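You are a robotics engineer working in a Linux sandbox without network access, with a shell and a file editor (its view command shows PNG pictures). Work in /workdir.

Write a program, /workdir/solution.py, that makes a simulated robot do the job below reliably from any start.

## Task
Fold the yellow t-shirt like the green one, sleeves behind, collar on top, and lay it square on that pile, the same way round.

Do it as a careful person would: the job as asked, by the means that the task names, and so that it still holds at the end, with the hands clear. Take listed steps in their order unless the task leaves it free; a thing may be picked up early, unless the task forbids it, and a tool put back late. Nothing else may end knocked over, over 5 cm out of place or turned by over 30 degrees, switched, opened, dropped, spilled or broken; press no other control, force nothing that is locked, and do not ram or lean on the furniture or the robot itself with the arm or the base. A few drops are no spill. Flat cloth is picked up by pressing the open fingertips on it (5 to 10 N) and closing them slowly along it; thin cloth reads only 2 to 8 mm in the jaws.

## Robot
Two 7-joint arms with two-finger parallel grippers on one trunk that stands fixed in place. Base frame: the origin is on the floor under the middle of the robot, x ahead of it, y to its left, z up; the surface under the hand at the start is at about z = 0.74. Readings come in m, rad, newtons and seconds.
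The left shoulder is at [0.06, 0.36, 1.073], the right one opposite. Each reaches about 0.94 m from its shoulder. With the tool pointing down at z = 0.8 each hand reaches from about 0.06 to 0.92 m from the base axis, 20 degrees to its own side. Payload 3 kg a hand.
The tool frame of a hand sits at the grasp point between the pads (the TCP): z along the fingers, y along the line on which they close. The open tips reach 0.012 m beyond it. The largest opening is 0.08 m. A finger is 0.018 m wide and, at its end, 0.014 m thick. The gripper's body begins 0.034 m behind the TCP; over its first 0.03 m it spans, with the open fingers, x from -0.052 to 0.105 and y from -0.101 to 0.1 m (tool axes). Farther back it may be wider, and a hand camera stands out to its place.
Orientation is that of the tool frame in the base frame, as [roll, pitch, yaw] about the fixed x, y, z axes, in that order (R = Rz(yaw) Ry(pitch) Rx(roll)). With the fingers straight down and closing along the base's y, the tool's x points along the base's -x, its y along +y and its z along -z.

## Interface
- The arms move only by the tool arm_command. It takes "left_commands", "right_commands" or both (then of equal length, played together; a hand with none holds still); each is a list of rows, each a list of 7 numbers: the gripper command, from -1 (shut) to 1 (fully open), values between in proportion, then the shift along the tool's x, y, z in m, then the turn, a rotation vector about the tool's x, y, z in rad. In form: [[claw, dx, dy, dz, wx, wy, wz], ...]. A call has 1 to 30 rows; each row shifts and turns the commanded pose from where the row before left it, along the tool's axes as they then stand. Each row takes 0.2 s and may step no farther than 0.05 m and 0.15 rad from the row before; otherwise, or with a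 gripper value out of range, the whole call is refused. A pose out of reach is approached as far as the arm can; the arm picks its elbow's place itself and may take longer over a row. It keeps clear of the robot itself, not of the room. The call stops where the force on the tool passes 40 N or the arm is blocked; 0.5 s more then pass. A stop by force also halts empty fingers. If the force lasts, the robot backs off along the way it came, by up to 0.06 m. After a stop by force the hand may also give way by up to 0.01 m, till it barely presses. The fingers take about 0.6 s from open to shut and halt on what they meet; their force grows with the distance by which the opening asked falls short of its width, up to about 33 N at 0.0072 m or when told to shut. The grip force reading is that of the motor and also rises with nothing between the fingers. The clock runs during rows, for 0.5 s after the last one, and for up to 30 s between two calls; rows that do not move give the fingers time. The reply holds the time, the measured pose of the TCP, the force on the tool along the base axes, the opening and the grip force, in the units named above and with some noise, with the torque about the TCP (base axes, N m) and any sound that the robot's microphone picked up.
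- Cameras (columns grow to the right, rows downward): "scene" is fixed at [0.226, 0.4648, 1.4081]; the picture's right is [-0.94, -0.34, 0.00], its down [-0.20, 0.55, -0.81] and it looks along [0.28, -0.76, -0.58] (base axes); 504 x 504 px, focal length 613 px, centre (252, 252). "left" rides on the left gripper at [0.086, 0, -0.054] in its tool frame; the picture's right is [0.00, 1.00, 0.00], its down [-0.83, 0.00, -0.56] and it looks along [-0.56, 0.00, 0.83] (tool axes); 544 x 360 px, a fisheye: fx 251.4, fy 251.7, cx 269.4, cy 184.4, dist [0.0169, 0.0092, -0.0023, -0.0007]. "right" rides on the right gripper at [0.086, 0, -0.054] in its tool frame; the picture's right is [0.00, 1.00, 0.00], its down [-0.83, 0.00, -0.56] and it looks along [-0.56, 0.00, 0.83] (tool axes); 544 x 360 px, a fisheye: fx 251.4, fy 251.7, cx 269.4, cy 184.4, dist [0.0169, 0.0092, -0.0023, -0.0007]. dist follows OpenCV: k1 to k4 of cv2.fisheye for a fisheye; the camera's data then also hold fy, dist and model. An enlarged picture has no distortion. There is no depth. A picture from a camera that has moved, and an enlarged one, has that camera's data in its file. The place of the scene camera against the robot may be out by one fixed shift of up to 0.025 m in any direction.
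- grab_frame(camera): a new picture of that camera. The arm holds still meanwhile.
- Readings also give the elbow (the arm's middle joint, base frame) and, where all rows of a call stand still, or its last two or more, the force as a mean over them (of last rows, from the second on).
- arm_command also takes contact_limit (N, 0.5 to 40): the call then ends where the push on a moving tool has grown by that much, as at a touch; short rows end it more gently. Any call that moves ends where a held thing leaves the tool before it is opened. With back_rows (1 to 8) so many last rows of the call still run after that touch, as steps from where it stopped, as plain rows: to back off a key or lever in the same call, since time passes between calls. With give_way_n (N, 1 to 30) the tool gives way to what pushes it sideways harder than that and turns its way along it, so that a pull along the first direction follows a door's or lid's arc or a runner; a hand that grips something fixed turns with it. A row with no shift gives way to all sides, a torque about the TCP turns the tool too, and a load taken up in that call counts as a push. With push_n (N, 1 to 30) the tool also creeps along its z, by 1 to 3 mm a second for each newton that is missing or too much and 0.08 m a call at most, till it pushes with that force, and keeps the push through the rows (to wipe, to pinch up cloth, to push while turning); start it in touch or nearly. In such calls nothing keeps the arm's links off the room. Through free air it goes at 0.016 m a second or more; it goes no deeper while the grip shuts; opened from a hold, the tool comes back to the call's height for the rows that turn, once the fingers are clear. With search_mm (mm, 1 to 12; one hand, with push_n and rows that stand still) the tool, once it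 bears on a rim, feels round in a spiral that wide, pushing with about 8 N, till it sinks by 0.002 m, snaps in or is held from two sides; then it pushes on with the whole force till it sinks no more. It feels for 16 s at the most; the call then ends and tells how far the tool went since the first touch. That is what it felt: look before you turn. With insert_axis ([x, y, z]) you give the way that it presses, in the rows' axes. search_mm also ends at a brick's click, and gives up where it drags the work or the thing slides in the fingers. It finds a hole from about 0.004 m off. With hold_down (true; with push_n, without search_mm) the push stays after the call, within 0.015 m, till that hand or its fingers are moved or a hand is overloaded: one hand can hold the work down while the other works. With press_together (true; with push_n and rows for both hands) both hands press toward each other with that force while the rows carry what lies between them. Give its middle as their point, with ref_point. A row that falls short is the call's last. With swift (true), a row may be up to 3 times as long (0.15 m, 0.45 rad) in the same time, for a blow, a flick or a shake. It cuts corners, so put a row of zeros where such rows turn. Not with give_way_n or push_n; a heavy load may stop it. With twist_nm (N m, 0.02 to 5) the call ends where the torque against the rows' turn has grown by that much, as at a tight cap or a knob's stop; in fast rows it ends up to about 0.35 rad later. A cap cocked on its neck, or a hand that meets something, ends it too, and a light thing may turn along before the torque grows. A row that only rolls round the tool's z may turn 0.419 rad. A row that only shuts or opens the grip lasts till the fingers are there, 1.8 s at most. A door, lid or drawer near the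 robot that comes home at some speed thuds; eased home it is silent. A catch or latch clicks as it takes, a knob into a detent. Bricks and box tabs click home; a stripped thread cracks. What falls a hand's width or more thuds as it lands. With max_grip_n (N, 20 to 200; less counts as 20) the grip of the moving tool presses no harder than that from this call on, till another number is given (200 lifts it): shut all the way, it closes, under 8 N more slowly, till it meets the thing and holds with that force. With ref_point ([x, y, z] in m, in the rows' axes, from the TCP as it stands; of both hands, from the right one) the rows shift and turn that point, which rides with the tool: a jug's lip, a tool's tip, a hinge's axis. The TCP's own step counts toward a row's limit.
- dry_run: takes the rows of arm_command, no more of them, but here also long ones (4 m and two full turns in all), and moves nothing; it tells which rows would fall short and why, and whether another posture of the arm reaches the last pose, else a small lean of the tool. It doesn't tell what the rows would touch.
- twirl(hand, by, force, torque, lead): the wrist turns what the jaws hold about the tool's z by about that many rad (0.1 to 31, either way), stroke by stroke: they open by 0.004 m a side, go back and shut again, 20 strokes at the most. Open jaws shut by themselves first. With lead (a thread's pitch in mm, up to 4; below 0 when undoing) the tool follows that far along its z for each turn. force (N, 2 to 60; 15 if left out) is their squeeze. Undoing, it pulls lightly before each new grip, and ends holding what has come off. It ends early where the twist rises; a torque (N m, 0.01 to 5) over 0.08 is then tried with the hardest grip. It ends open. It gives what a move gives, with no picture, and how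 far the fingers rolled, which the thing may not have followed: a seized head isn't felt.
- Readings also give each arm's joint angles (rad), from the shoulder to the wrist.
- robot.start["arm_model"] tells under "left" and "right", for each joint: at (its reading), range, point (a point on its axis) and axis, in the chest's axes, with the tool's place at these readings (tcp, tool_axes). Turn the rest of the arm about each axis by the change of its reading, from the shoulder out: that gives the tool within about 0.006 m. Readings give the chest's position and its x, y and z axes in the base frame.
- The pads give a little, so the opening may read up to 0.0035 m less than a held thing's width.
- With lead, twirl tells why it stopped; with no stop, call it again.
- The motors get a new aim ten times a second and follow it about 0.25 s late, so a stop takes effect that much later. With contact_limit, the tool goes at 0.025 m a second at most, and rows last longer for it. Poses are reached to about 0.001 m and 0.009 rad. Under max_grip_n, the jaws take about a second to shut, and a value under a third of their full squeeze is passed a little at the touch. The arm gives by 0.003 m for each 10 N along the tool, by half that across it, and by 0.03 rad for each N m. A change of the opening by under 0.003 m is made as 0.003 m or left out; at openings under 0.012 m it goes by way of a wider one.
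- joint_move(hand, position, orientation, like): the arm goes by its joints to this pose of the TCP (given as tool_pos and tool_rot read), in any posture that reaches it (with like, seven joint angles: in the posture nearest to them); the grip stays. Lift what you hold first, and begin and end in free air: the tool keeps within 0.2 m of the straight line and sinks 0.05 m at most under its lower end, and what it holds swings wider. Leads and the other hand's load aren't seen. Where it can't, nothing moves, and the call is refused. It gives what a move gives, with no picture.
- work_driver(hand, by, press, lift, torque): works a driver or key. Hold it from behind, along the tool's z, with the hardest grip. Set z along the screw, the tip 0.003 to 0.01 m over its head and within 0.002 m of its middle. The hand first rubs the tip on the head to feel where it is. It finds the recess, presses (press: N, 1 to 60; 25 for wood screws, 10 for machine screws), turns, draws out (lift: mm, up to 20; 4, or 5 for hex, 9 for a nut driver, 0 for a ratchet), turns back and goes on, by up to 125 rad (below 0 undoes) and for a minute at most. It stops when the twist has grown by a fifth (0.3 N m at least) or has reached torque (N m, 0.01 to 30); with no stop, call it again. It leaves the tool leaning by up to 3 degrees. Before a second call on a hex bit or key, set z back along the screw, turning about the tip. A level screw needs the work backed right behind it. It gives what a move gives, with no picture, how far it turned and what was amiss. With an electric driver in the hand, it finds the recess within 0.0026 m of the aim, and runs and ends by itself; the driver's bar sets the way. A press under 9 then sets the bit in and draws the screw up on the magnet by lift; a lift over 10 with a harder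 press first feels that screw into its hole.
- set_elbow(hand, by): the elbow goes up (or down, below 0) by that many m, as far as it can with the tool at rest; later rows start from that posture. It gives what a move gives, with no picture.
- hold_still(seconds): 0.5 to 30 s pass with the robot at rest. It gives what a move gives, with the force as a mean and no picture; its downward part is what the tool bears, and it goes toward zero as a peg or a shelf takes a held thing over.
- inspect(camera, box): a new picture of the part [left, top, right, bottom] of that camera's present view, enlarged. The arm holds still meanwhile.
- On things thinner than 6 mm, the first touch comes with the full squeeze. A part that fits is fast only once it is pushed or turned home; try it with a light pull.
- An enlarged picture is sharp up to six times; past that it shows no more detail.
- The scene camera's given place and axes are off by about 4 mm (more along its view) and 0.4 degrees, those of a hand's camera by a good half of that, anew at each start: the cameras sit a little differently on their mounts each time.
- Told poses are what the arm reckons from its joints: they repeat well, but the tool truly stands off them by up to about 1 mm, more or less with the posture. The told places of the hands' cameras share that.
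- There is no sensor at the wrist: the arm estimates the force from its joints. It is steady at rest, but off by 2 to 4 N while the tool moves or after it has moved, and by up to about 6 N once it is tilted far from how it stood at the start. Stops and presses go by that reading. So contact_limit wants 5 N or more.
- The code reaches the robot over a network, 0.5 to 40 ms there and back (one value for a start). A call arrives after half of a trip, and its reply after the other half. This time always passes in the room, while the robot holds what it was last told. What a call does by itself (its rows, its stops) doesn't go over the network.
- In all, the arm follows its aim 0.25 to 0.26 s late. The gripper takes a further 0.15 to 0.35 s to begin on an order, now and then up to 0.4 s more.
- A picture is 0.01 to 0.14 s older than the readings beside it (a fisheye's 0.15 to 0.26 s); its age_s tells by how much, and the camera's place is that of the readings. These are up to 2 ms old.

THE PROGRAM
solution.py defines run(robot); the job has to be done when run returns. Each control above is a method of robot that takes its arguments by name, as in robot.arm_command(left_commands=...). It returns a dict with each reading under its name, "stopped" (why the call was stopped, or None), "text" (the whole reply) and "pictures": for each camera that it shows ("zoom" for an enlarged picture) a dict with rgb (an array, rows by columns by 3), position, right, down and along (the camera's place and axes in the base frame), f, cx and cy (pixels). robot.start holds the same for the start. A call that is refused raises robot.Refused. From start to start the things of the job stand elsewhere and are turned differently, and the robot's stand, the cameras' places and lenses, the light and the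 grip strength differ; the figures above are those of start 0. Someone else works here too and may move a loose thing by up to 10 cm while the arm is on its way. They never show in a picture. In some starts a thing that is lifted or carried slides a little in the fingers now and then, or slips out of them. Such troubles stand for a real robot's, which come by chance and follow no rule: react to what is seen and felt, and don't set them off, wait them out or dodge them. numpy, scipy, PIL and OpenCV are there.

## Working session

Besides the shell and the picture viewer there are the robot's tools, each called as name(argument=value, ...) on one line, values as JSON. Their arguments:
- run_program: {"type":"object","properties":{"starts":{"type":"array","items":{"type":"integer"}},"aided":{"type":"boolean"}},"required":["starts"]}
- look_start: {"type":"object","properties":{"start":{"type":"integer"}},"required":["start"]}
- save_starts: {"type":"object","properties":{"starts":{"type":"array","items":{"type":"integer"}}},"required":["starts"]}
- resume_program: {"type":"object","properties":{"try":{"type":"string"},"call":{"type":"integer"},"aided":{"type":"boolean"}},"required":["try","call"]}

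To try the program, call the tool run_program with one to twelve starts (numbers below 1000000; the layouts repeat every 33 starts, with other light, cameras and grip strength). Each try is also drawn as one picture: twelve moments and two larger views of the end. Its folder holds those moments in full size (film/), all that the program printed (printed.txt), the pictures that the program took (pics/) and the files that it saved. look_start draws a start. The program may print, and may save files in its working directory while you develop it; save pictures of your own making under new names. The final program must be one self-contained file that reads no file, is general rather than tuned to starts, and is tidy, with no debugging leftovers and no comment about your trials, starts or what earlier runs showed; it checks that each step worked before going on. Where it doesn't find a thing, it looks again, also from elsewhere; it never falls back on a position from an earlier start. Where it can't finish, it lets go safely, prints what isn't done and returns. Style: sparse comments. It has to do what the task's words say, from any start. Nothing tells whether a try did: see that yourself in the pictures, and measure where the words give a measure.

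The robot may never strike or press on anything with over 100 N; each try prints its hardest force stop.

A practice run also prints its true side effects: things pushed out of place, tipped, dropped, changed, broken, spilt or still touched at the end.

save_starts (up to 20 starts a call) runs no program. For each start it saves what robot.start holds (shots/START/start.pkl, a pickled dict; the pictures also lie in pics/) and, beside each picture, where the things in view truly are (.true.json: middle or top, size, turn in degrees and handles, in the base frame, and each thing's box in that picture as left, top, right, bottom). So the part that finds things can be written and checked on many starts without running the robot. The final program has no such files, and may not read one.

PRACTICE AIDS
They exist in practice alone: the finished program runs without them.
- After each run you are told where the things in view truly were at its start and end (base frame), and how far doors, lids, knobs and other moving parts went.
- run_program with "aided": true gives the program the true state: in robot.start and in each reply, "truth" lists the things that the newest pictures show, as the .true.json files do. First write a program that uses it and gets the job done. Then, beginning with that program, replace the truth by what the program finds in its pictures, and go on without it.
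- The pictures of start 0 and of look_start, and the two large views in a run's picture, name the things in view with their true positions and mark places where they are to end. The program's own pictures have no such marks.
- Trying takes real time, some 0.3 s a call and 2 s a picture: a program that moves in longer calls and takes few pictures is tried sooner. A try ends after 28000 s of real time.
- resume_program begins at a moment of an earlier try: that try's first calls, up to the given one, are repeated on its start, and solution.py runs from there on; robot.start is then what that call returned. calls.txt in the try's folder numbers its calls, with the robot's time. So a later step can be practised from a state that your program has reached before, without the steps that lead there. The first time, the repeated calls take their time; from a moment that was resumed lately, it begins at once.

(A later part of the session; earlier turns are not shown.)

```bash
cd /workdir; ls; ls dev; wc -l dev/sol.py; sed -n 1,420p dev/sol.py
```

```text
dev
pics
runs
shots
solution.py
start0
am.py
base.py
data.py
e1.py
e10.py
e11.py
e12.py
e2.py
e3.py
e4.py
e5.py
e6.py
e7.py
e8.py
e9.py
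ed.py
fake.py
flat023.pkl
ikt.py
kin.py
lay.py
lays.py
lg.sh
ls.sh
m1.png
m2.png
mont.py
p1.py
p10.py
p11.py
p2.py
p3.py
p4.py
p5.py
p6.py
p7.py
p8.py
p9.py
pk.py
pv.py
rigid.py
rigid2.py
sol.py
sol_v1.py
sol_v2.py
sol_v3.py
sol_v4.py
sol_v5.py
sv.py
t1.py
t10.py
t11.py
t2.py
t3.py
t4.py
t5.py
t6.py
t7.py
t8.py
t9.py
tools.py
vis.py
x1.py
xv.py
zv.py
1305 dev/sol.py
"""Folds the yellow t-shirt and lays it on the pile of folded ones.

The heap is strung out and spread, then shaken out by the shoulders and by the hem and laid face up.
Both sides are tucked under. The pile is slid to where both hands reach it. The strip is lifted by its
middle, so that it hangs doubled, and drawn onto the pile, which is then slid back.
"""
import pickle, time  #D
import cv2
import numpy as np
from scipy import ndimage
from scipy.optimize import least_squares, minimize
from scipy.spatial.transform import Rotation as Rot

HANDS = ("left", "right")
SIDE = {"left": 1, "right": -1}
UP = np.array([0.0, 0.0, 1.0])
TABLE, PILE_TOP, CHEST = 0.74, 0.782, 1.073
PILE = np.array([0.1145, 0.0945])  # half length and half width
TIP = 0.012  # the fingertips beyond the TCP
CRAMP, STRETCH = 0.25, 0.70  # least and greatest distance of the wrist from the shoulder
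BITE = 0.036  # opening of the fingers for a pinch
FOLD = 0.084  # the side folds from the shirt's middle line
MIDDLE = 0.238  # the cross fold from the neck
GAP = 0.114  # between the hands that carry the strip
LAYERS = 0.0028  # least reading of the jaws on two layers of cloth
PATIENCE = 1500  # seconds, after which nothing is begun anew
TILTS = (-0.42, -0.2)  # the hands lean apart to hold it
# Corners of the gripper's body in the tool frame.
BODY = np.array([[0.1, 0, -0.045], [-0.052, 0, -0.055], *[[a, b, -0.034] for a in (-0.025, 0.025) for b in (-0.1, 0.1)]])

# Half outline of the open shirt: distance from the neck toward the hem, and from the middle line.
HALF = np.array([[0.014, 0], [0.011, 0.03], [0, 0.053], [0.012, 0.065], [0.044, 0.137], [0.085, 0.2], [0.138, 0.243],
                 [0.2, 0.2], [0.183, 0.163], [0.436, 0.159], [0.436, 0]])
PATTERN = np.vstack([HALF, HALF[-2:0:-1] * [1, -1]])
LENGTH, CUFF, HEM = HALF[-1, 0], HALF[6], HALF[-2]
TOP, BOTTOM, WHOLE = (0, 0.07), (0.3, 1), (0, 1)  # stretches of the outline

# Pairs of points that the hands take.
SHOULDERS = np.array([[0.06, 0.135], [0.06, -0.135]])
HEM_CORNERS = np.array([[0.423, 0.14], [0.423, -0.14]])
CREASE = np.array([[0.398, 0.081], [0.042, 0.086]])

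# Grid of the top views.
RES, X0, X1, Y0, Y1 = 0.002, 0.1, 1.2, -0.7, 0.8
GRID = np.stack(np.meshgrid(np.arange(X1, X0, -RES), np.arange(Y1, Y0, -RES), indexing="ij"), -1)


CAP = 3300  #D
class Trouble(Exception):
    """A move or a grip went wrong."""


class Untidy(Trouble):
    """The shirt does not lie as it should and has to be spread again."""


def note(*a):  #D
    with open("log.txt", "a") as f:  #D
        print(*[np.round(v, 3).tolist() if isinstance(v, (float, np.floating, np.ndarray)) else v for v in a], file=f)  #D
#D
#D
# ---------------------------------------------------------------- geometry

def norm(v):
    return np.linalg.norm(v, axis=-1)


def unit(v):
    return np.asarray(v, float) / (norm(v) + 1e-12)


def perp(v):
    return np.array([-v[1], v[0]])


def heading(v):
    return np.arctan2(v[1], v[0])


def toward(angle):
    return np.array([np.cos(angle), np.sin(angle)])


def wrap(angle):
    return (angle + np.pi) % (2 * np.pi) - np.pi


def turn(axis, angle):
    return cv2.Rodrigues(unit(axis) * angle)[0]


def rotvec(R, S):
    return Rot.from_matrix(R.T @ S).as_rotvec()


class Frame:
    def __init__(self, origin, angle):
        self.origin, self.angle, self.axis = np.asarray(origin, float), wrap(angle), toward(angle)
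        self.axes = np.array([self.axis, perp(self.axis)])

    def out(self, q):
        return self.origin + np.asarray(q, float) @ self.axes

    def into(self, p):
        return (np.asarray(p, float) - self.origin) @ self.axes.T


def corners(pile):
    return pile.out(PILE * [[1, 1], [1, -1], [-1, -1], [-1, 1]])


def off_pile(pile, p):
    return norm(np.maximum(np.abs(pile.into(p)) - PILE, 0))


# ---------------------------------------------------------------- the arms

def down(yaw=0.0, tilt=0.0):
    """Fingers down; yaw 0 has the camera on the robot's side; a tilt above 0 raises the camera."""
    return turn(UP, yaw) @ np.diag([-1.0, 1.0, -1.0]) @ turn([0, 1, 0], tilt)


def outward(h):
    return down(-SIDE[h] * np.pi / 2)


def claw_of(width):
    return width / 0.04 - 1


def shoulder(h):
    return np.array([0.06, 0.36 * SIDE[h], CHEST])


def span(h, p, R):
    """Distance from the shoulder to the wrist."""
    z = R[:, 2]
    arm = np.asarray(p, float) - 0.207 * z - shoulder(h)
    fore = unit(arm) - 0.35 * UP
    return norm(arm - 0.088 * unit(fore - z * (fore @ z)))


def lean(h, p, R):
    """R, with the fingers leant away from the shoulder or toward it as far as the reach requires."""
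    reach = span(h, p, R)
    if CRAMP < reach < STRETCH:
        return R
    axis = np.cross(p - shoulder(h), UP)
    lo, hi = 0.0, 0.9 + np.clip(1.3 * (p[2] - 0.85), 0, 0.6) if reach > CRAMP else -0.8
    for _ in range(8):
        mid = (lo + hi) / 2
        lo, hi = (lo, mid) if CRAMP < span(h, p, turn(axis, mid) @ R) < STRETCH else (mid, hi)
    return turn(axis, hi) @ R


def pair(centre, z, facing, gap, roll=0.0, tilts=(0, 0), claw=None):
    """Both hands side by side; a roll above 0 points the fingertips back."""
    across = perp(toward(facing))
    return {h: ([*(centre + SIDE[h] * gap / 2 * across), z], turn([*across, 0], roll) @ down(facing - SIDE[h] * np.pi / 2, tilt), claw)
            for h, tilt in zip(HANDS, tilts)}


def stance(P):
    """Middle, facing and gap of the hands at P[0] (left) and P[1] (right)."""
    return P.mean(0), heading(perp(P[1] - P[0])), norm(P[0] - P[1])


def burden(P, reach):
    """How hard it is for the hands to stand at P[..., 0, :] (left) and P[..., 1, :] (right)."""
    across = P[..., 0, :] - P[..., 1, :]
    cost = 2 * (0.15 - across[..., 1] / norm(across)).clip(0) + (0.36 - P[..., 0].min(-1)).clip(0)
    for k, h in enumerate(HANDS):
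        arm, other = P[..., k, :] - shoulder(h)[:2], P[..., 1 - k, :] - shoulder(h)[:2]
        d = norm(arm)
        room = norm(other - arm * ((other * arm).sum(-1) / d ** 2).clip(0, 1)[..., None])
        cost = cost + 0.5 * (d - reach + 0.12).clip(0) + 10 * (d - reach).clip(0) + 3 * (0.38 - d).clip(0) + (0.18 - room).clip(0)
    return cost


class Arm:
    """The kinematics of the right arm, which works beside the wall."""

    def __init__(self, model):
        self.model = model
        self.lo, self.hi = np.transpose(model["range"])

    def chain(self, q):
        """The points and axes of the joints, and the tool's position and rotation."""
        R, t, points, axes = np.eye(3), CHEST * UP, [], []
        for axis, p, angle in zip(self.model["axis"], np.array(self.model["point"]), q - np.array(self.model["at"])):
            points.append(R @ p + t)
            axes.append(R @ axis)
            S = turn(axis, angle)
            R, t = R @ S, t + R @ (p - S @ p)
        return np.array(points), np.array(axes), R @ self.model["tcp"] + t, R @ np.transpose(self.model["tool_axes"])

    def jacobian(self, q):
        points, axes, t, T = self.chain(q)
        return np.c_[np.cross(axes, t - points), axes].T, t, T

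    def step(self, q, p, R):
        """The posture at this pose that the least motion of the joints leads to."""
        for share in (1 / 3, 1 / 2, 1):
            J, t, T = self.jacobian(q)
            q = q + share * J.T @ np.linalg.solve(J @ J.T + 1e-4 * np.eye(6), np.r_[p - t, T @ rotvec(T, R)])
        return q

    def sweep(self, q, poses):
        """The least y of elbow and wrist at each of these poses in turn."""
        least = []
        for p, R, *_ in poses:
            q = self.step(q, p, R)
            points, axes, _, _ = self.chain(q)
            least.append(min(points[3, 1] - 0.06 * abs(axes[3, 1]) - 0.06, points[5, 1] - 0.085 * axes[5, 1] - 0.047))
        return np.array(least)

    def swivels(self, q, way):
        """Postures that keep the tool's pose, with the elbow farther and farther round."""
        pose, last = self.chain(q)[2:], way * np.eye(7)[0]
        for k in range(1, 25):
            free = np.linalg.svd(self.jacobian(q)[0])[2][-1]
            last = free * np.sign(free @ last)
            q = self.step(q + 0.14 * last, *pose)
            if (q < self.lo + 0.1).any() or (q > self.hi - 0.1).any():
                return
            if k % 3 == 0:
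                yield q

    def solve(self, p, R, near, elbow=None):
        """The posture near `near` with the elbow at that y, or else with the first joint straight."""
        def error(q):
            points, _, t, T = self.chain(q)
            return np.r_[10 * (t - p), 2 * rotvec(T, R), q[0] if elbow is None else points[3, 1] - elbow, 0.02 * (q - near)]
        return least_squares(error, near, bounds=(self.lo + 0.1, self.hi - 0.1)).x


class Rig:
    def __init__(self, robot):
        self.robot, self.now = robot, robot.start
        self.arm, self.wall = Arm(robot.start["arm_model"]["right"]), -1.0
        self.claw = {h: min(claw_of(self.width(h)), 1.0) for h in HANDS}
        self.claw = {h: c if c > -0.6 else -1.0 for h, c in self.claw.items()}  #D
        self.aim = {h: self.rot(h) for h in HANDS}
        self.n, self.t0 = 0, time.time()  #D

    def pos(self, h):
        return np.array(self.now[h + "_tool_pos"], float)

    def rot(self, h):
        return Rot.from_euler("xyz", self.now[h + "_tool_rot"]).as_matrix()

    def width(self, h):
        return self.now[h + "_width"]

    def holds(self, h):
        return self.claw[h] == -1 and self.width(h) > 0.0008

    def ask(self, name, **kw):
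        try:
            return getattr(self.robot, name)(**kw)
        except self.robot.Refused as why:
            raise Trouble(f"{name} was refused: {why}")

    def call(self, name, **kw):
        if time.time() - self.t0 > CAP:  #D
            raise SystemExit("time cap")  #D
        self.now = self.ask(name, **kw)
        self.worst = min(getattr(self, "worst", 0), self.clearance())  #D
        return self.now["stopped"]

    def clearance(self):  #D
        model, q = self.robot.start["arm_model"]["right"], np.array(self.now["right_joint angles"])  #D
        R, t, P, A = np.eye(3), CHEST * UP, [], []  #D
        for axis, p, angle in zip(model["axis"], np.array(model["point"]), q - np.array(model["at"])):  #D
            P.append(R @ p + t); A.append(R @ axis); S = turn(axis, angle); R, t = R @ S, t + R @ (p - S @ p)  #D
        return min(P[3][1] - 0.06 * abs(A[3][1]) - 0.06, (P[5] - 0.085 * A[5])[1] - 0.047)  #D
#D
    def log(self, tag=""):  #D
        r = self.now  #D
        s = f"{tag} t={r['clock']:.1f}/{time.time()-self.t0:.0f}"  #D
        for h in HANDS:  #D
            s += f" | {h[0]} {np.round(self.pos(h),3)} F{r[h+'_force']} w{r[h+'_width']}"  #D
        note(s, "el", round(r["right_elbow"][1], 2), "arm", round(getattr(self, "worst", 0), 3))  #D
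        self.worst = 0  #D
#D
    def keep(self, pic, tag, r):  #D
        self.n += 1  #D
        state = {k: v for k, v in self.now.items() if k not in ("pictures", "text", "truth", "arm_model")}  #D
        pickle.dump(dict(pic, truth=r.get("truth"), state=state), open(f"v{self.n:03d}_{tag}.pkl", "wb"))  #D
#D
    def plan(self, legs, speed, spin):
        """A leg is {hand: (position, rotation, claw)}, where None keeps a value, with its own "speed" or "rows"."""
        hands = [h for h in HANDS if any(h in leg for leg in legs)]
        at = {h: (self.pos(h), self.aim[h], self.claw[h]) for h in hands}
        path = [{h: (self.pos(h), self.rot(h), self.claw[h]) for h in hands}]
        for leg in legs:
            goal, n = {}, leg.get("rows", 1)
            for h in hands:
                p, R, c = (a if b is None else b for a, b in zip(at[h], (*leg.get(h, ()), None, None, None)))
                goal[h] = np.asarray(p, float), R, c
                n = max(n, norm(p - at[h][0]) / (0.2 * leg.get("speed", speed)), norm(rotvec(at[h][1], R)) / (0.2 * spin))
            for s in np.linspace(0, 1, int(np.ceil(n)) + 1)[1:]:
                row, last = {}, path[-1]
                for h in hands:
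                    (p, R, _), (q, S, c) = at[h], goal[h]
                    p = p + s * (q - p)
                    R = lean(h, p, R @ Rot.from_rotvec(s * rotvec(R, S)).as_matrix())
                    row[h] = p + UP * max(TABLE + 0.003 - (p + BODY @ R.T)[:, 2].min(), 0), R, c
                w = {h: rotvec(last[h][1], row[h][1]) for h in hands}
                for k in np.linspace(0, 1, int(max(map(norm, w.values())) / (0.22 * spin)) + 2)[1:]:
                    path.append({h: (last[h][0] + k * (row[h][0] - last[h][0]),
                                     last[h][1] @ Rot.from_rotvec(k * w[h]).as_matrix(), row[h][2]) for h in hands})
            at = goal
        return path[1:], at

    def rows(self, path):
        path = [{h: (self.pos(h), self.rot(h)) for h in path[0]}] + path
        return {h + "_commands": [[float(v) for v in (b[h][2], *a[h][1].T @ (b[h][0] - a[h][0]), *rotvec(a[h][1], b[h][1]))]
                                  for a, b in zip(path, path[1:])] for h in path[0]}

    def possible(self, *legs):
        path = [{h: (np.array(leg[h][0]), lean(h, np.array(leg[h][0]), leg[h][1]), 0) for h in HANDS} for leg in legs]
        text = self.ask("dry_run", **self.rows(path))["text"]
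        if "short" in text: note("   impossible", text[:200].replace("\n", " / "))  #D
        return "short" not in text

    def room(self, path, q=None):
        """The right arm's distance from the wall, where it stands and along the path."""
        q = np.array(self.now["right_joint angles"]) if q is None else q
        return self.arm.sweep(q, [(self.pos("right"), self.rot("right"))] + [row["right"] for row in path]) - self.wall

    def swivel(self, path):
        """Turns the right elbow round its resting hand, as little as keeps it off the wall on this path."""
        room = self.room(path)
        best, steps = min(room.min(), 0.04), []
        for way in (1, -1):
            postures = list(self.arm.swivels(np.array(self.now["right_joint angles"]), way))
            for k, posture in enumerate(postures, 1):
                then = self.room(path, posture)
                if then[0] < min(room[0], 0.03) - 0.01:
                    break
                if min(then.min(), 0.04) - 0.005 * k > best:
                    best, steps = min(then.min(), 0.04) - 0.005 * k, postures[:k]
        p, R = self.pos("right"), self.rot("right")
        for posture in steps[::-2][::-1]:
            self.by_joints(p, R, posture)
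        note("   swivel", room.min(), len(steps), self.room(path).min(), self.now["right_joint angles"])  #D

    def spare_wall(self, path):
        """Readies the right arm for this path; returns how many of its rows may follow."""
        n = len(path)
        if self.pos("right")[2] > 0.85:
            for limit in (0.03, 0.02, 0.01):
                if self.room(path).min() < limit:
                    self.swivel(path)
        elif self.room(path).min() < 0.03:
            n = next((i for i, row in enumerate(path, 1) if row["right"][0][2] > 0.86), n)
        room = self.room(path[:n])
        if room.min() < min(0.005, room[0] - 0.005):
            raise Trouble("the right arm would meet the wall")
        return n

    def route(self, *legs, speed=0.24, spin=1.3, slack=0.015, **options):
        path, end = self.plan(legs, speed, spin)
        while path:
            n = self.spare_wall(path[:30]) if "right" in end else 30
            rows, goal, path = self.rows(path[:n]), path[:n][-1], path[n:]
            text = self.ask("dry_run", **rows)["text"]
            if "short" in text: note("   dry", text[:200].replace("\n", " / "))  #D
            if "other arm" in text:
                raise Trouble("the arms would meet")
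            swift = any(norm(r[1:4]) > 0.0495 or norm(r[4:]) > 0.149 for v in rows.values() for r in v)
            stopped = self.call("arm_command", **rows, swift=swift, **options)
            self.claw.update({h: goal[h][2] for h in end})
            if stopped or max(norm(self.pos(h) - goal[h][0]) for h in end) > slack:
                note("   !!", [np.round(goal[h][0], 3) for h in end], [l[:200] for l in self.now["text"].split("\n") if not l.startswith(("left_", "right_", "chest", "clock", "left joints", "right joints"))])  #D
                self.log("trouble")  #D
                self.aim.update({h: self.rot(h) for h in end})
                raise Trouble(stopped or "a pose was out of reach")
        self.aim.update({h: end[h][1] for h in end})

    def hurry(self, *legs):
        self.route(*legs, speed=0.45, spin=2.0, slack=0.03)

    def by_joints(self, p, R, posture, h="right"):
        stopped = self.call("joint_move", hand=h, position=p.tolist(),
                            orientation=Rot.from_matrix(R).as_euler("xyz").tolist(), like=posture.tolist())
        if stopped:
            self.aim[h] = self.rot(h)
            raise Trouble(stopped)

    def untwist(self):
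        """The upper arms creep round with repeated moves; this turns them back."""
        for h in HANDS:
            q, p = np.array(self.now[h + "_joint angles"]), self.pos(h)
            if abs(q[2]) > 0.45:
                q[[0, 2, 4]] = -SIDE[h] * heading(p - shoulder(h)), 0, 0
                self.by_joints(p, self.rot(h), q, h)
                note("   untwist", h, self.now[h + "_joint angles"])  #D

    def swing(self, p, R, near, elbow=None):
        """Takes the right arm there by its joints, to a posture that keeps off the wall."""
        p = np.asarray(p, float)
        S = lean("right", p, R)
        self.by_joints(p, S, self.arm.solve(p, S, near, elbow))
        self.aim["right"] = R
        note("   swing", self.now["right_joint angles"])  #D

    def tuck_right(self):
        self.swing([0.33, -0.30, 1.15], down(0.5), [0, -0.9, 0.2, 2.6, 0.2, 1.4, -0.5])

    def picture(self, h, box=None, tag=""):
        if box is None:
            r = self.ask("grab_frame", camera=h)  #D
            self.keep(r["pictures"][h], f"{tag}_{h[0]}", r)  #D
            return r["pictures"][h]  #D
            return self.ask("grab_frame", camera=h)["pictures"][h]
        r = self.ask("inspect", camera=h, box=[int(b) for b in box])  #D
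        self.keep(r["pictures"]["zoom"], f"{tag}_{h[0]}z", r)  #D
        return r["pictures"]["zoom"]  #D
```

```bash
cd /workdir; sed -n 420,860p dev/sol.py
```

```text
        return r["pictures"]["zoom"]  #D
        return self.ask("inspect", camera=h, box=[int(b) for b in box])["pictures"]["zoom"]

    def close_up(self, h, pic, points, tag=""):
        """An enlarged picture that takes in these points."""
        size = pic["rgb"].shape[1::-1]
        uv = project(pic, points).clip(0, size)
        lo, hi = np.maximum(uv.min(0) - 14, 0), np.minimum(uv.max(0) + 14, size)
        return self.picture(h, [*lo, *hi], tag) if (hi - lo).min() > 40 else pic


# ---------------------------------------------------------------- pictures

def project(pic, points):
    d = np.asarray(points, float) - pic["position"]
    x, y, z = d @ pic["right"], d @ pic["down"], d @ pic["along"]
    if pic.get("model") == "fisheye":
        r = np.hypot(x, y) + 1e-12
        t = np.arctan2(r, z)
        s = np.where(t < 1.05, t * np.polyval([*pic["dist"][::-1], 1], t * t) / r, 1e6)
    else:
        s = np.where(z > 1e-3, 1 / np.maximum(z, 1e-3), 1e6)
    return np.stack([pic["cx"] + pic["f"] * x * s, pic["cy"] + pic.get("fy", pic["f"]) * y * s], -1)


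def at_height(xy, z):
    return np.concatenate([xy, np.full(np.shape(xy)[:-1] + (1,), z)], -1)


def resample(pic, xy, z):
    uv = project(pic, at_height(xy, z)).clip(-9, 9999).astype(np.float32)
    return cv2.remap(pic["rgb"], uv[..., 0], uv[..., 1], cv2.INTER_LINEAR)


def to_px(p):
    return (np.array([X1, Y1]) - p)[..., ::-1] / RES


def biggest(m):
    n, labels, stats, _ = cv2.connectedComponentsWithStats(m.astype(np.uint8))
    return labels == 1 + np.argmax(stats[1:, 4]) if n > 1 else labels > 0


def opened(m, k):
    return cv2.morphologyEx(m.astype(np.uint8), cv2.MORPH_OPEN, np.ones((k, k), np.uint8)) > 0


def area(m):
    return m.sum() * RES ** 2


def outline(m):
    c = max(cv2.findContours(m.astype(np.uint8), cv2.RETR_EXTERNAL, cv2.CHAIN_APPROX_NONE)[0], key=len)[:, 0]
    return GRID[c[:, 1], c[:, 0]]


def colours(pic, z):
    """Masks on the top view at that height; the table's wood is the reference for the colour cast."""
    f = np.log(cv2.GaussianBlur(resample(pic, GRID, z).astype(np.float32), (0, 0), 0.8) + 2)
    gr, bl, lum = f[..., 1] - f[..., 0], f[..., 2] - f[..., :2].mean(-1), f[..., 1]
    woody = (gr > -0.4) & (gr < 0) & (bl > -0.62) & (bl < -0.15) & (lum > 3.5)
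    if woody.sum() < 100:
        raise Trouble("the table is not in view")
    gr, bl = gr - np.median(gr[woody]), bl - np.median(bl[woody])
    return dict(yellow=(bl < -0.36) & (gr > -0.27) & (gr < 0.1), green=(gr > 0.4) & (bl < 0.68), blueness=bl,
                wood=(np.abs(bl) < 0.25) & (np.abs(gr) < 0.12) & (lum > 2.5))


def cloth_mask(pics, z=TABLE + 0.006):
    seen = [colours(p, z) for p in pics]
    m = np.any([s["yellow"] for s in seen], 0) & ~np.any([opened(s["wood"], 2) for s in seen], 0)
    return ndimage.binary_fill_holes(biggest(opened(m, 3)))


def depth_map(m):
    """Distance from the outline, positive inside."""
    inside, outside = (cv2.distanceTransform(k.astype(np.uint8), cv2.DIST_L2, 5) for k in (m, ~m))
    return RES * np.where(m, inside - 0.5, 0.5 - outside)


def sample(image, p):
    uv = to_px(p)
    return ndimage.map_coordinates(image, [uv[..., 1], uv[..., 0]], order=1, mode="nearest")


def filled(polygon):
    return cv2.fillPoly(np.zeros(GRID.shape[:2], np.uint8), [np.round(16 * to_px(polygon)).astype(np.int32)], 1, shift=4) > 0


def rim(polygon, step=0.005):
    """Points along a polygon and their outward normals."""
    points, normals = [], []
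    sign = -np.sign(cv2.contourArea(polygon.astype(np.float32), True))
    for a, b in zip(polygon, np.roll(polygon, -1, 0)):
        n = int(round(norm(b - a) / step))
        points += [a + (b - a) * (k + 0.5) / n for k in range(n)]
        normals += [sign * perp(unit(b - a))] * n
    return np.array(points), np.array(normals)


def folded(*sides):
    """The pattern with these sides folded in."""
    return np.c_[PATTERN[:, 0], PATTERN[:, 1].clip(-FOLD if -1 in sides else -1, FOLD if 1 in sides else 1)]


def fit_pattern(m, part, near=None, pattern=PATTERN):
    """The pose in which that stretch of the pattern shares most outline with the mask, and how much."""
    depth, shape = depth_map(m), depth_map(filled(pattern + [0.4, 0]))
    points, normals = rim(pattern)
    kept = (points[:, 0] >= part[0]) & (points[:, 0] < part[1])
    points, normals = points[kept], normals[kept]
    cloth = GRID[::5, ::5][m[::5, ::5]]
    inside = GRID[::15, ::15][shape[::15, ::15] > 0.015] - [0.4, 0]
    inside = inside[(inside[:, 0] > part[0] - 0.08) & (inside[:, 0] < part[1] + 0.08) & (np.abs(inside[:, 1]) < 0.13)]

    def score(origins, angle, band):
        axes = Frame([0, 0], angle).axes
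        inner, outer = (np.clip(sample(depth, origins[:, None] + (points + s * band * normals) @ axes) / band, -1, 1) for s in (-1, 1))
        stray = np.clip(-sample(shape, (cloth - origins[:, None]) @ axes.T + [0.4, 0]) / 0.02, 0, 1)
        bare = np.clip(-sample(depth, origins[:, None] + inside @ axes) / 0.02, 0, 1)
        return (np.clip((inner - outer) / 2, 0, 1) ** 2).mean(1) - stray.mean(1) - bare.mean(1)

    C = outline(m)
    N = (np.roll(C, -4, 0) - np.roll(C, 4, 0))[::3]
    N = np.sign(cv2.contourArea(C.astype(np.float32), True)) * np.c_[N[:, 1], -N[:, 0]] / (norm(N)[:, None] + 1e-9)
    guesses = []
    for angle in np.radians(np.arange(0, 360, 5)) if near is None else near + np.radians(np.arange(-24, 25, 4)):
        axes = Frame([0, 0], angle).axes
        i, j = np.nonzero(N @ (normals @ axes).T > 0.94)
        votes = np.histogram2d(*(C[::3][i] - (points @ axes)[j]).T, bins=[np.arange(-0.3, 1.6, 0.01), np.arange(-1.1, 1.2, 0.01)])[0]
        votes = cv2.GaussianBlur(votes, (0, 0), 0.8)
        peaks = np.argwhere((votes == cv2.dilate(votes, np.ones((3, 3)))) & (votes >= 0.4 * votes.max()))
        origins = peaks[np.argsort(-votes[tuple(peaks.T)])[:8]] * 0.01 + [-0.295, -1.095]
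        s = score(origins, angle, 0.012)
        guesses.append((s.max(), *origins[s.argmax()], angle))
    simplex = np.vstack([np.zeros(3), np.diag([0.008, 0.008, 0.04])])
    best = min((minimize(lambda v: -score(v[None, :2], v[2], 0.008)[0], guess[1:], method="Nelder-Mead",
                         options=dict(initial_simplex=guess[1:] + simplex, xatol=1e-3, fatol=2e-3))
                for guess in sorted(guesses)[-8:]), key=lambda fit: fit.fun)
    return Frame(best.x[:2], best.x[2]), -best.fun


def misfit(m, polygon, margin=0.012):
    """Area of the polygon that the cloth leaves bare, and of cloth outside it."""
    depth = depth_map(filled(polygon))
    return area(~m & (depth > margin)), area(m & (depth < -margin))


def neckline(pics, F, z=TABLE + 0.005):
    """How far from the middle line the stitches of the deep front neckline lie, or None if they do not show."""
    r, a = np.meshgrid(np.arange(0.04, 0.088, 0.001), np.linspace(-1.1, 1.1, 120), indexing="ij")
    shifts = np.linspace(-0.028, 0.028, 15)
    scores = np.zeros(len(shifts))
    for pic in pics:
        for k, shift in enumerate(shifts):
            rgb = resample(pic, F.out(np.stack([0.012 + r * np.cos(a), shift + r * np.sin(a)], -1)), z)
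            lum = ndimage.gaussian_filter1d(np.log(rgb[..., :2].mean(-1) + 4).reshape(len(r), -1, 4).mean(-1), 1.0, axis=0)
            dark = (np.minimum(lum[:-10], lum[10:]) - lum[5:-5]).clip(-0.03, 0.04)
            total = dark[:, 0]
            for column in dark.T[1:]:
                total = column + np.maximum(total, ndimage.maximum_filter1d(total, 3) - 0.015)
            scores[k] = max(scores[k], total.max() / dark.shape[1])
    weight = (scores - scores.max() + 0.006).clip(0)
    note("   neck", scores.max(), weight @ shifts / weight.sum())  #D
    return weight @ shifts / weight.sum() if scores.max() > 0.025 else None


def rectangle(m):
    """The frame of the rectangle round the mask, along its longer side, and its size."""
    C = outline(m)
    centre, size, angle = cv2.minAreaRect((1000 * C).astype(np.float32))
    F = Frame(np.array(centre) / 1000, np.radians(angle + 90 * (size[1] > size[0])))
    Q, size = F.into(C), np.sort(size)[::-1] / 1000
    sides = [Q[(np.abs(Q[:, 0]) < 0.35 * size[0]) & (k * Q[:, 1] > 0.3 * size[1])] for k in (1, -1)]
    slope = np.mean([np.polyfit(*q.T, 1)[0] if len(q) > 20 else 0 for q in sides])
    return Frame(F.origin, F.angle + slope), size


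def pile_frame(m):
    """The frame of a folded shirt, pointing to the end that has the notch of the collar."""
    F, size = rectangle(m)
    if np.abs(size / 2 - PILE).max() > 0.02:
        return None
    s, t = F.into(GRID[m]).T
    notch = [(k * s)[np.abs(np.abs(t) - 0.05) < 0.012].max() - (k * s)[np.abs(t) < 0.012].max() for k in (1, -1)]
    note("   pile", F.origin, np.degrees(F.angle), size, "notch", np.array(notch))  #D
    F = Frame(F.origin, F.angle + np.pi * (notch[1] > notch[0]))
    return Frame(F.out([0.005, 0]), F.angle)


def track(pile, m, bare):
    """The pose near the pile's in which its rectangle covers most of the mask and least bare table."""
    gain = (m.astype(np.float32) - bare) / (4 * PILE.prod() / RES ** 2)
    cost = 0.1 * norm(GRID - pile.origin) + (norm(GRID - pile.origin) > 0.13)
    offsets = RES * np.stack(np.meshgrid(*[np.arange(80, -81, -1)] * 2, indexing="ij"), -1)
    fits = []
    for twist in np.radians(np.arange(-20, 21, 2)):
        shape = (np.abs(Frame([0, 0], pile.angle + twist).into(offsets)) < PILE).all(-1)
        score = cv2.filter2D(gain, -1, shape.astype(np.float32)) - cost - 0.02 * abs(twist)
        fits.append((score.max(), *GRID.reshape(-1, 2)[score.argmax()], pile.angle + twist))
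    score, x, y, angle = max(fits)
    note("   track", score, x, y, np.degrees(angle), "was", pile.origin, np.degrees(pile.angle))  #D
    return Frame([x, y], angle) if score > 0.4 else None


# ---------------------------------------------------------------- the workplace

class Site:
    """The table's near edge (x) and its edge by the wall (y), the other things on it, and the pile."""

    def __init__(self, g):
        for x, z in ((0.40, 1.22), (0.55, 1.25), (0.48, 1.1)):
            g.hurry({"left": ([x, 0.12, z + 0.03], down()), "right": ([x + 0.02, -0.26, z], down())})
            seen = [colours(g.picture(h, tag="site"), TABLE) for h in HANDS]
            yellow, wood, green = (np.any([s[k] for s in seen], 0) for k in ("yellow", "wood", "green"))
            shirt, pile = biggest(opened(yellow, 3)), biggest(opened(green, 5))
            if area(shirt) > 0.01 and area(pile) > 0.02:
                break
        else:
            raise Trouble("the shirt or the pile is not in view")
        x, y = GRID[:, 0, 0], GRID[0, :, 1]
        bare = opened(seen[0]["wood"] | shirt | pile, 3)
        self.edge = x[biggest((bare[:, (y > -0.15) & (y < 0.35)].mean(1) > 0.6)[:, None])[:, 0]].min()
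        share = (wood & (np.abs(seen[0]["blueness"]) < 0.15) | pile)[(x > self.edge + 0.02) & (x < self.edge + 0.5)].mean(0)
        self.wall = g.wall = y[biggest(((share > 0.4) | (y > GRID[pile][:, 1].mean()))[:, None])[:, 0]].min()
        other = opened(~seen[0]["wood"] & ~ndimage.binary_dilation(shirt, iterations=12), 4)
        other &= (GRID[..., 0] > self.edge + 0.03) & (GRID[..., 0] < min(self.edge + 0.55, 0.9)) & (GRID[..., 1] > 0.15)
        self.high = GRID[other][:, 1].min(initial=0.5)
        self.pile = Frame(GRID[seen[1]["green"] & pile].mean(0) if area(seen[1]["green"] & pile) > 0.02 else GRID[pile].mean(0), 0)
        self.shirt = GRID[shirt].mean(0)
        self.home = None  # where the pile stood, once it has been slid
        self.line = max(self.edge + 0.16, 0.48)
        note("site", self.edge, self.wall, self.high, self.pile.origin, self.shirt)  #D

    def moved(self, pile):
        """Someone has moved the pile: its place is where they put it."""
        if self.home:
            self.home = Frame(self.home.origin + pile.origin - self.pile.origin, self.home.angle)
        self.pile = pile

    @property
    def low(self):
        return corners(self.pile)[:, 1].max() + 0.012

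    def free(self, p, R, width):
        """Whether a hand at this pose is clear of the table, the pile and the wall."""
        finger = width / 2 + 0.035
        hull = p + np.vstack([BODY, [[0, finger, -0.02], [0, -finger, -0.02]]]) @ R.T
        floor = np.where(off_pile(self.pile, hull[:, :2]) < 0.012, PILE_TOP, TABLE)
        return (hull[:, 2] > floor + 0.003).all() and hull[:, 1].min() > self.wall + 0.01


def over_pile(g, site, shift=(0, 0), z=1.12):
    """Takes the right hand above the pile and returns a close-up of it."""
    c = site.pile.origin + shift
    if g.pos("left")[1] < c[1] + 0.45 or g.pos("left")[2] < 1.0:
        g.hurry({"left": ([0.48, max(c[1] + 0.5, 0.25), 1.2], outward("left"), 1.0)})
    x = np.clip(c[0], 0.45, 0.68)
    g.swing([x, max(c[1] + 0.05, site.wall + 0.2), z], down(-1.5), [0, -0.2, 0.1, 2.1, 0.2, 1.2, 1.5])
    box = c + np.array([[a, b] for a in (-0.2, 0.2) for b in (-0.27, 0.2)])
    return g.close_up("right", g.picture("right", tag="pile"), at_height(box, TABLE), "pile")


def find_pile(g, site):
    for shift, z in (((0, 0), 1.12), ((0, 0.08), 1.25), ((0.1, 0.05), 1.25), ((-0.1, 0.05), 1.25)):
        pic = over_pile(g, site, shift, z)
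        m = biggest(opened(colours(pic, PILE_TOP - 0.004)["green"], 5))
        pile = pile_frame(m) if m.any() else None
        if pile:
            site.pile = pile
            step = np.gradient(np.median(colours(pic, TABLE)["blueness"][np.abs(GRID[:, 0, 0] - pile.origin[0]) < 0.1], 0))
            step[np.abs(GRID[0, :, 1] - site.wall) > 0.025] = 0
            if step.max() > 0.03 and pile.origin[1] < site.wall + 0.25:
                site.wall = g.wall = GRID[0, step.argmax(), 1]
            note("pile", pile.origin, np.degrees(pile.angle), "wall", site.wall, step.max(), [(t["centre"][:2], t["yaw"] + 90) for t in g.robot.grab_frame(camera="right").get("truth") or [] if "folded" in t["name"]])  #D
            return
    raise Trouble("the pile is not in view")


def view(g, site, tag=""):
    """Looks at the shirt with both hands; returns its mask and the close-ups."""
    x, y = site.shirt
    for x, y, z in ((x, y, 1.17), (x, y, 1.27), (0.55, -0.15, 1.27), (0.55, 0.2, 1.27)):
        y = np.clip(y, site.wall + 0.38, 0.25)
        g.hurry({h: ([np.clip(x, 0.48, 0.62), y + SIDE[h] * 0.17, z], outward(h), 1.0) for h in HANDS})
        g.untwist()
        pics = [g.picture(h, tag=tag) for h in HANDS]
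        m = cloth_mask(pics)
        if area(m) > 0.012:
            pics = [g.close_up(h, pic, at_height(outline(m), TABLE), tag) for h, pic in zip(HANDS, pics)]
            m = cloth_mask(pics)
            site.shirt = GRID[m].mean(0)
            g.log(tag)  #D
            return m, pics
    raise Trouble("the shirt is not in view")


# ---------------------------------------------------------------- handling cloth

def pinch_pose(site, h, p, across, prefer, width=BITE, floor=TABLE):
    """The tool rotation that closes most nearly along `across` at p, or None."""
    p = np.array([*p, floor + 0.016])
    azimuth = heading(p - shoulder(h))
    options = []
    for skew in (0, 0.35, -0.35, 0.7, -0.7, 1.2, -1.2):
        for yaw in heading(across) + skew + np.pi * np.arange(-2.5, 3):
            if -3.5 < SIDE[h] * (yaw - azimuth) < 1.7:
                options += [(3 * abs(skew) + abs(wrap(yaw - prefer)) + 2 * abs(tilt), yaw, tilt)
                            for tilt in (0, 0.12, -0.12, 0.24, -0.24, 0.36, -0.36, 0.48, 0.6)]
    for _, yaw, tilt in sorted(options):
        R = down(yaw, tilt)
        if CRAMP < span(h, p, R) < STRETCH - 0.003 and site.free(p, R, width):
            return R


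def nip(g, spots, width, top):
    """Presses the open fingers on {hand: (xy, rotation)} and shuts them."""
    claw = claw_of(width)
    g.hurry({h: ([*p, top + 0.12], R, claw) for h, (p, R) in spots.items()})
    g.route({h: ([*p, top + 0.05],) for h, (p, R) in spots.items()},
            {h: ([*p, top + TIP + 0.008 * abs(R[2, 0])],) for h, (p, R) in spots.items()} | {"rows": 3}, {"rows": 2}, slack=0.03)
    g.log("  near")  #D
    press = {} if all(4.5 < g.now[h + "_force"][2] < 10 for h in spots) else dict(push_n=6.0)
    rows = [[float(c), 0, 0, 0, 0, 0, 0] for c in np.linspace(claw, -1, round(width / 0.009))]
    g.call("arm_command", **{h + "_commands": rows for h in spots}, **press)
    g.claw.update({h: -1.0 for h in spots})
    g.log("  shut" + "*" * len(press))  #D


def pinch(g, spots, width=BITE, top=TABLE + 0.001):
    """Tells whether all hands hold cloth; if not, they have let go."""
    nip(g, spots, width, top)
    if all(g.holds(h) for h in spots):
        return True
    release(g, spots)
    return False


def pinch_crease(g, spots):
    """Pinches front and back together, trying farther in where a hand gets less; returns the two points."""
    inward = unit(spots["right"][0] - spots["left"][0])
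    for k in range(3):
        nip(g, spots, BITE, TABLE + 0.001)
        spots = {h: (p + 0.016 * SIDE[h] * inward, R) for h, (p, R) in spots.items() if g.width(h) < LAYERS}
        if not spots:
            return np.array([g.pos(h)[:2] for h in HANDS])
        release(g, spots)
    release(g, HANDS)
    raise Untidy("the fold line could not be pinched")


def release(g, hands, shift=(0, 0)):
    opening = {h: (None, None, claw_of(0.025)) for h in hands} | {"rows": 3}
    g.route(opening, *[{h: (g.pos(h) + [*shift, rise],) for h in hands} for rise in (0.012, 0.08)], slack=0.04)


def line_spots(site, P):
    """Pinches at P[0] (left) and P[1] (right) that close across the line between them, or None."""
    spots = {h: (p, pinch_pose(site, h, p, perp(q - p), heading(q - p))) for h, p, q in zip(HANDS, P, P[::-1])}
    if P[:, 0].min() > site.edge + 0.012 and all(R is not None for _, R in spots.values()):
        return spots


def lay_path(site, start, P, length):
    """The legs that lift the cloth from `start`, shake it, and draw it down to P so that it trails behind by `length`."""
    centre, facing, gap = stance(start)
    end, final, taut = stance(P)
    way = np.sign(length)

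    def at(back, height, roll=0.0):
        return pair(end - way * back * toward(final), TABLE + 0.022 + height, final, taut, way * roll)
    middle = np.clip(end - way * (abs(length) + 0.045) * toward(final), [0.5, site.low + 0.17], [0.6, 0.2])
    top = TABLE + abs(length) + 0.05
    rise = [pair(centre + k * (middle - centre), z, facing + k * (final - facing), gap + k * (taut - gap))
            for k, z in ((0.1, 0.86), (0.4, (0.86 + top) / 2), (0.7, top - 0.04), (1, top))]
    shake = [pair(middle + ahead * toward(final), top + up, final, taut - slack) | {"speed": 0.55}
             for ahead, up, slack in ((0.04, -0.04, 0.06), (-0.03, 0.04, 0))]
    return rise, shake, [at(abs(length) + 0.045, abs(length) + 0.012), at(0.09, 0.06), at(0.03, 0.008, 0.2), at(0.01, 0, 0.3)]


def shake_and_lay(g, site, P, length, shakes=2):
    """Hangs the shirt from both hands, shakes it out, lays it down and lets go."""
    rise, shake, lay = lay_path(site, np.array([g.pos(h)[:2] for h in HANDS]), P, length)
    g.route(*rise, *shake * shakes, speed=0.3, spin=1.6, slack=0.04)
    g.log("  hung")  #D
    check_hold(g, HANDS)
    g.route(lay[0], {"rows": 2}, *lay[1:], slack=0.04)
    g.log("  laid")  #D
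    ahead = toward(stance(P)[1])
    site.shirt = P.mean(0) - length / 2 * ahead
    release(g, HANDS, 0.015 * np.sign(length) * ahead)


def check_hold(g, hands):
    if not all(g.holds(h) for h in hands):
        raise Trouble("the cloth slipped out")


def let_go(g, site):
    """Lays whatever is held on the free part of the table and lifts the open hands."""
    held = [h for h in HANDS if g.holds(h)]
    shut = [h for h in HANDS if g.claw[h] == -1]
    steps = []
    if held and max(g.pos(h)[2] for h in held) > 0.85:
        mid = np.mean([g.pos(h) for h in held], 0)
        x, y, drop = site.line, (site.low + site.high) / 2, min(g.pos(h)[2] for h in shut) - 0.80
        legs = [{h: (g.pos(h) + [x + dx - mid[0], y - mid[1], dz],) for h in shut} for dx, dz in ((0.1, 0), (-0.08, -drop))]
        steps.append(lambda: g.route(*legs, slack=0.1))
        site.shirt = np.array([x, y])
    apart = 0.04 * unit(g.pos("left") - g.pos("right"))
    steps += [lambda: g.route({h: (None, None, claw_of(0.04)) for h in HANDS} | {"rows": 3}),
              lambda: g.route({h: (g.pos(h) + 0.06 * UP,) for h in HANDS}, slack=0.1),
              lambda: g.route({h: (g.pos(h) + SIDE[h] * apart * (g.pos(h)[1] > site.wall + 0.25),) for h in HANDS}, slack=0.1)]
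    steps += [lambda h=h: g.route({h: ([*g.pos(h)[:2], max(g.pos(h)[2], 0.9)],)}, {h: ([0.5, 0.22 * SIDE[h], 1.12],)}, slack=0.1)
              for h in HANDS * 2] + [g.tuck_right]
    for step in steps:
        try:
            step()
        except Trouble:
            pass


# ---------------------------------------------------------------- from the heap to an open shirt

def tip_spot(site, h, m, rank, inset):
    """Where and how to pinch the point of the outline that ranks highest among those in reach."""
    C, P = outline(m)[::2], GRID[m]
    for tip in C[np.argsort(-rank(C))]:
        way = unit(tip - P[norm(P - tip) < 0.045].mean(0))
        p = tip - inset * way
        floor = PILE_TOP if off_pile(site.pile, p) < 0.02 else TABLE
        if p[0] > site.edge + 0.015 and norm(p - shoulder(h)[:2]) < 0.89:
            R = pinch_pose(site, h, p, perp(way), -SIDE[h] * np.pi / 2, 0.042, floor)
            if R is not None:
                return p, R, floor
    raise Trouble("the shirt is out of reach")


def take_tip(g, site, h, m, rank, inset=0.014, thick=0.002):
    p, R, floor = tip_spot(site, h, m, rank, inset)
    return pinch(g, {h: (p, R)}, 0.042, floor + thick)
```

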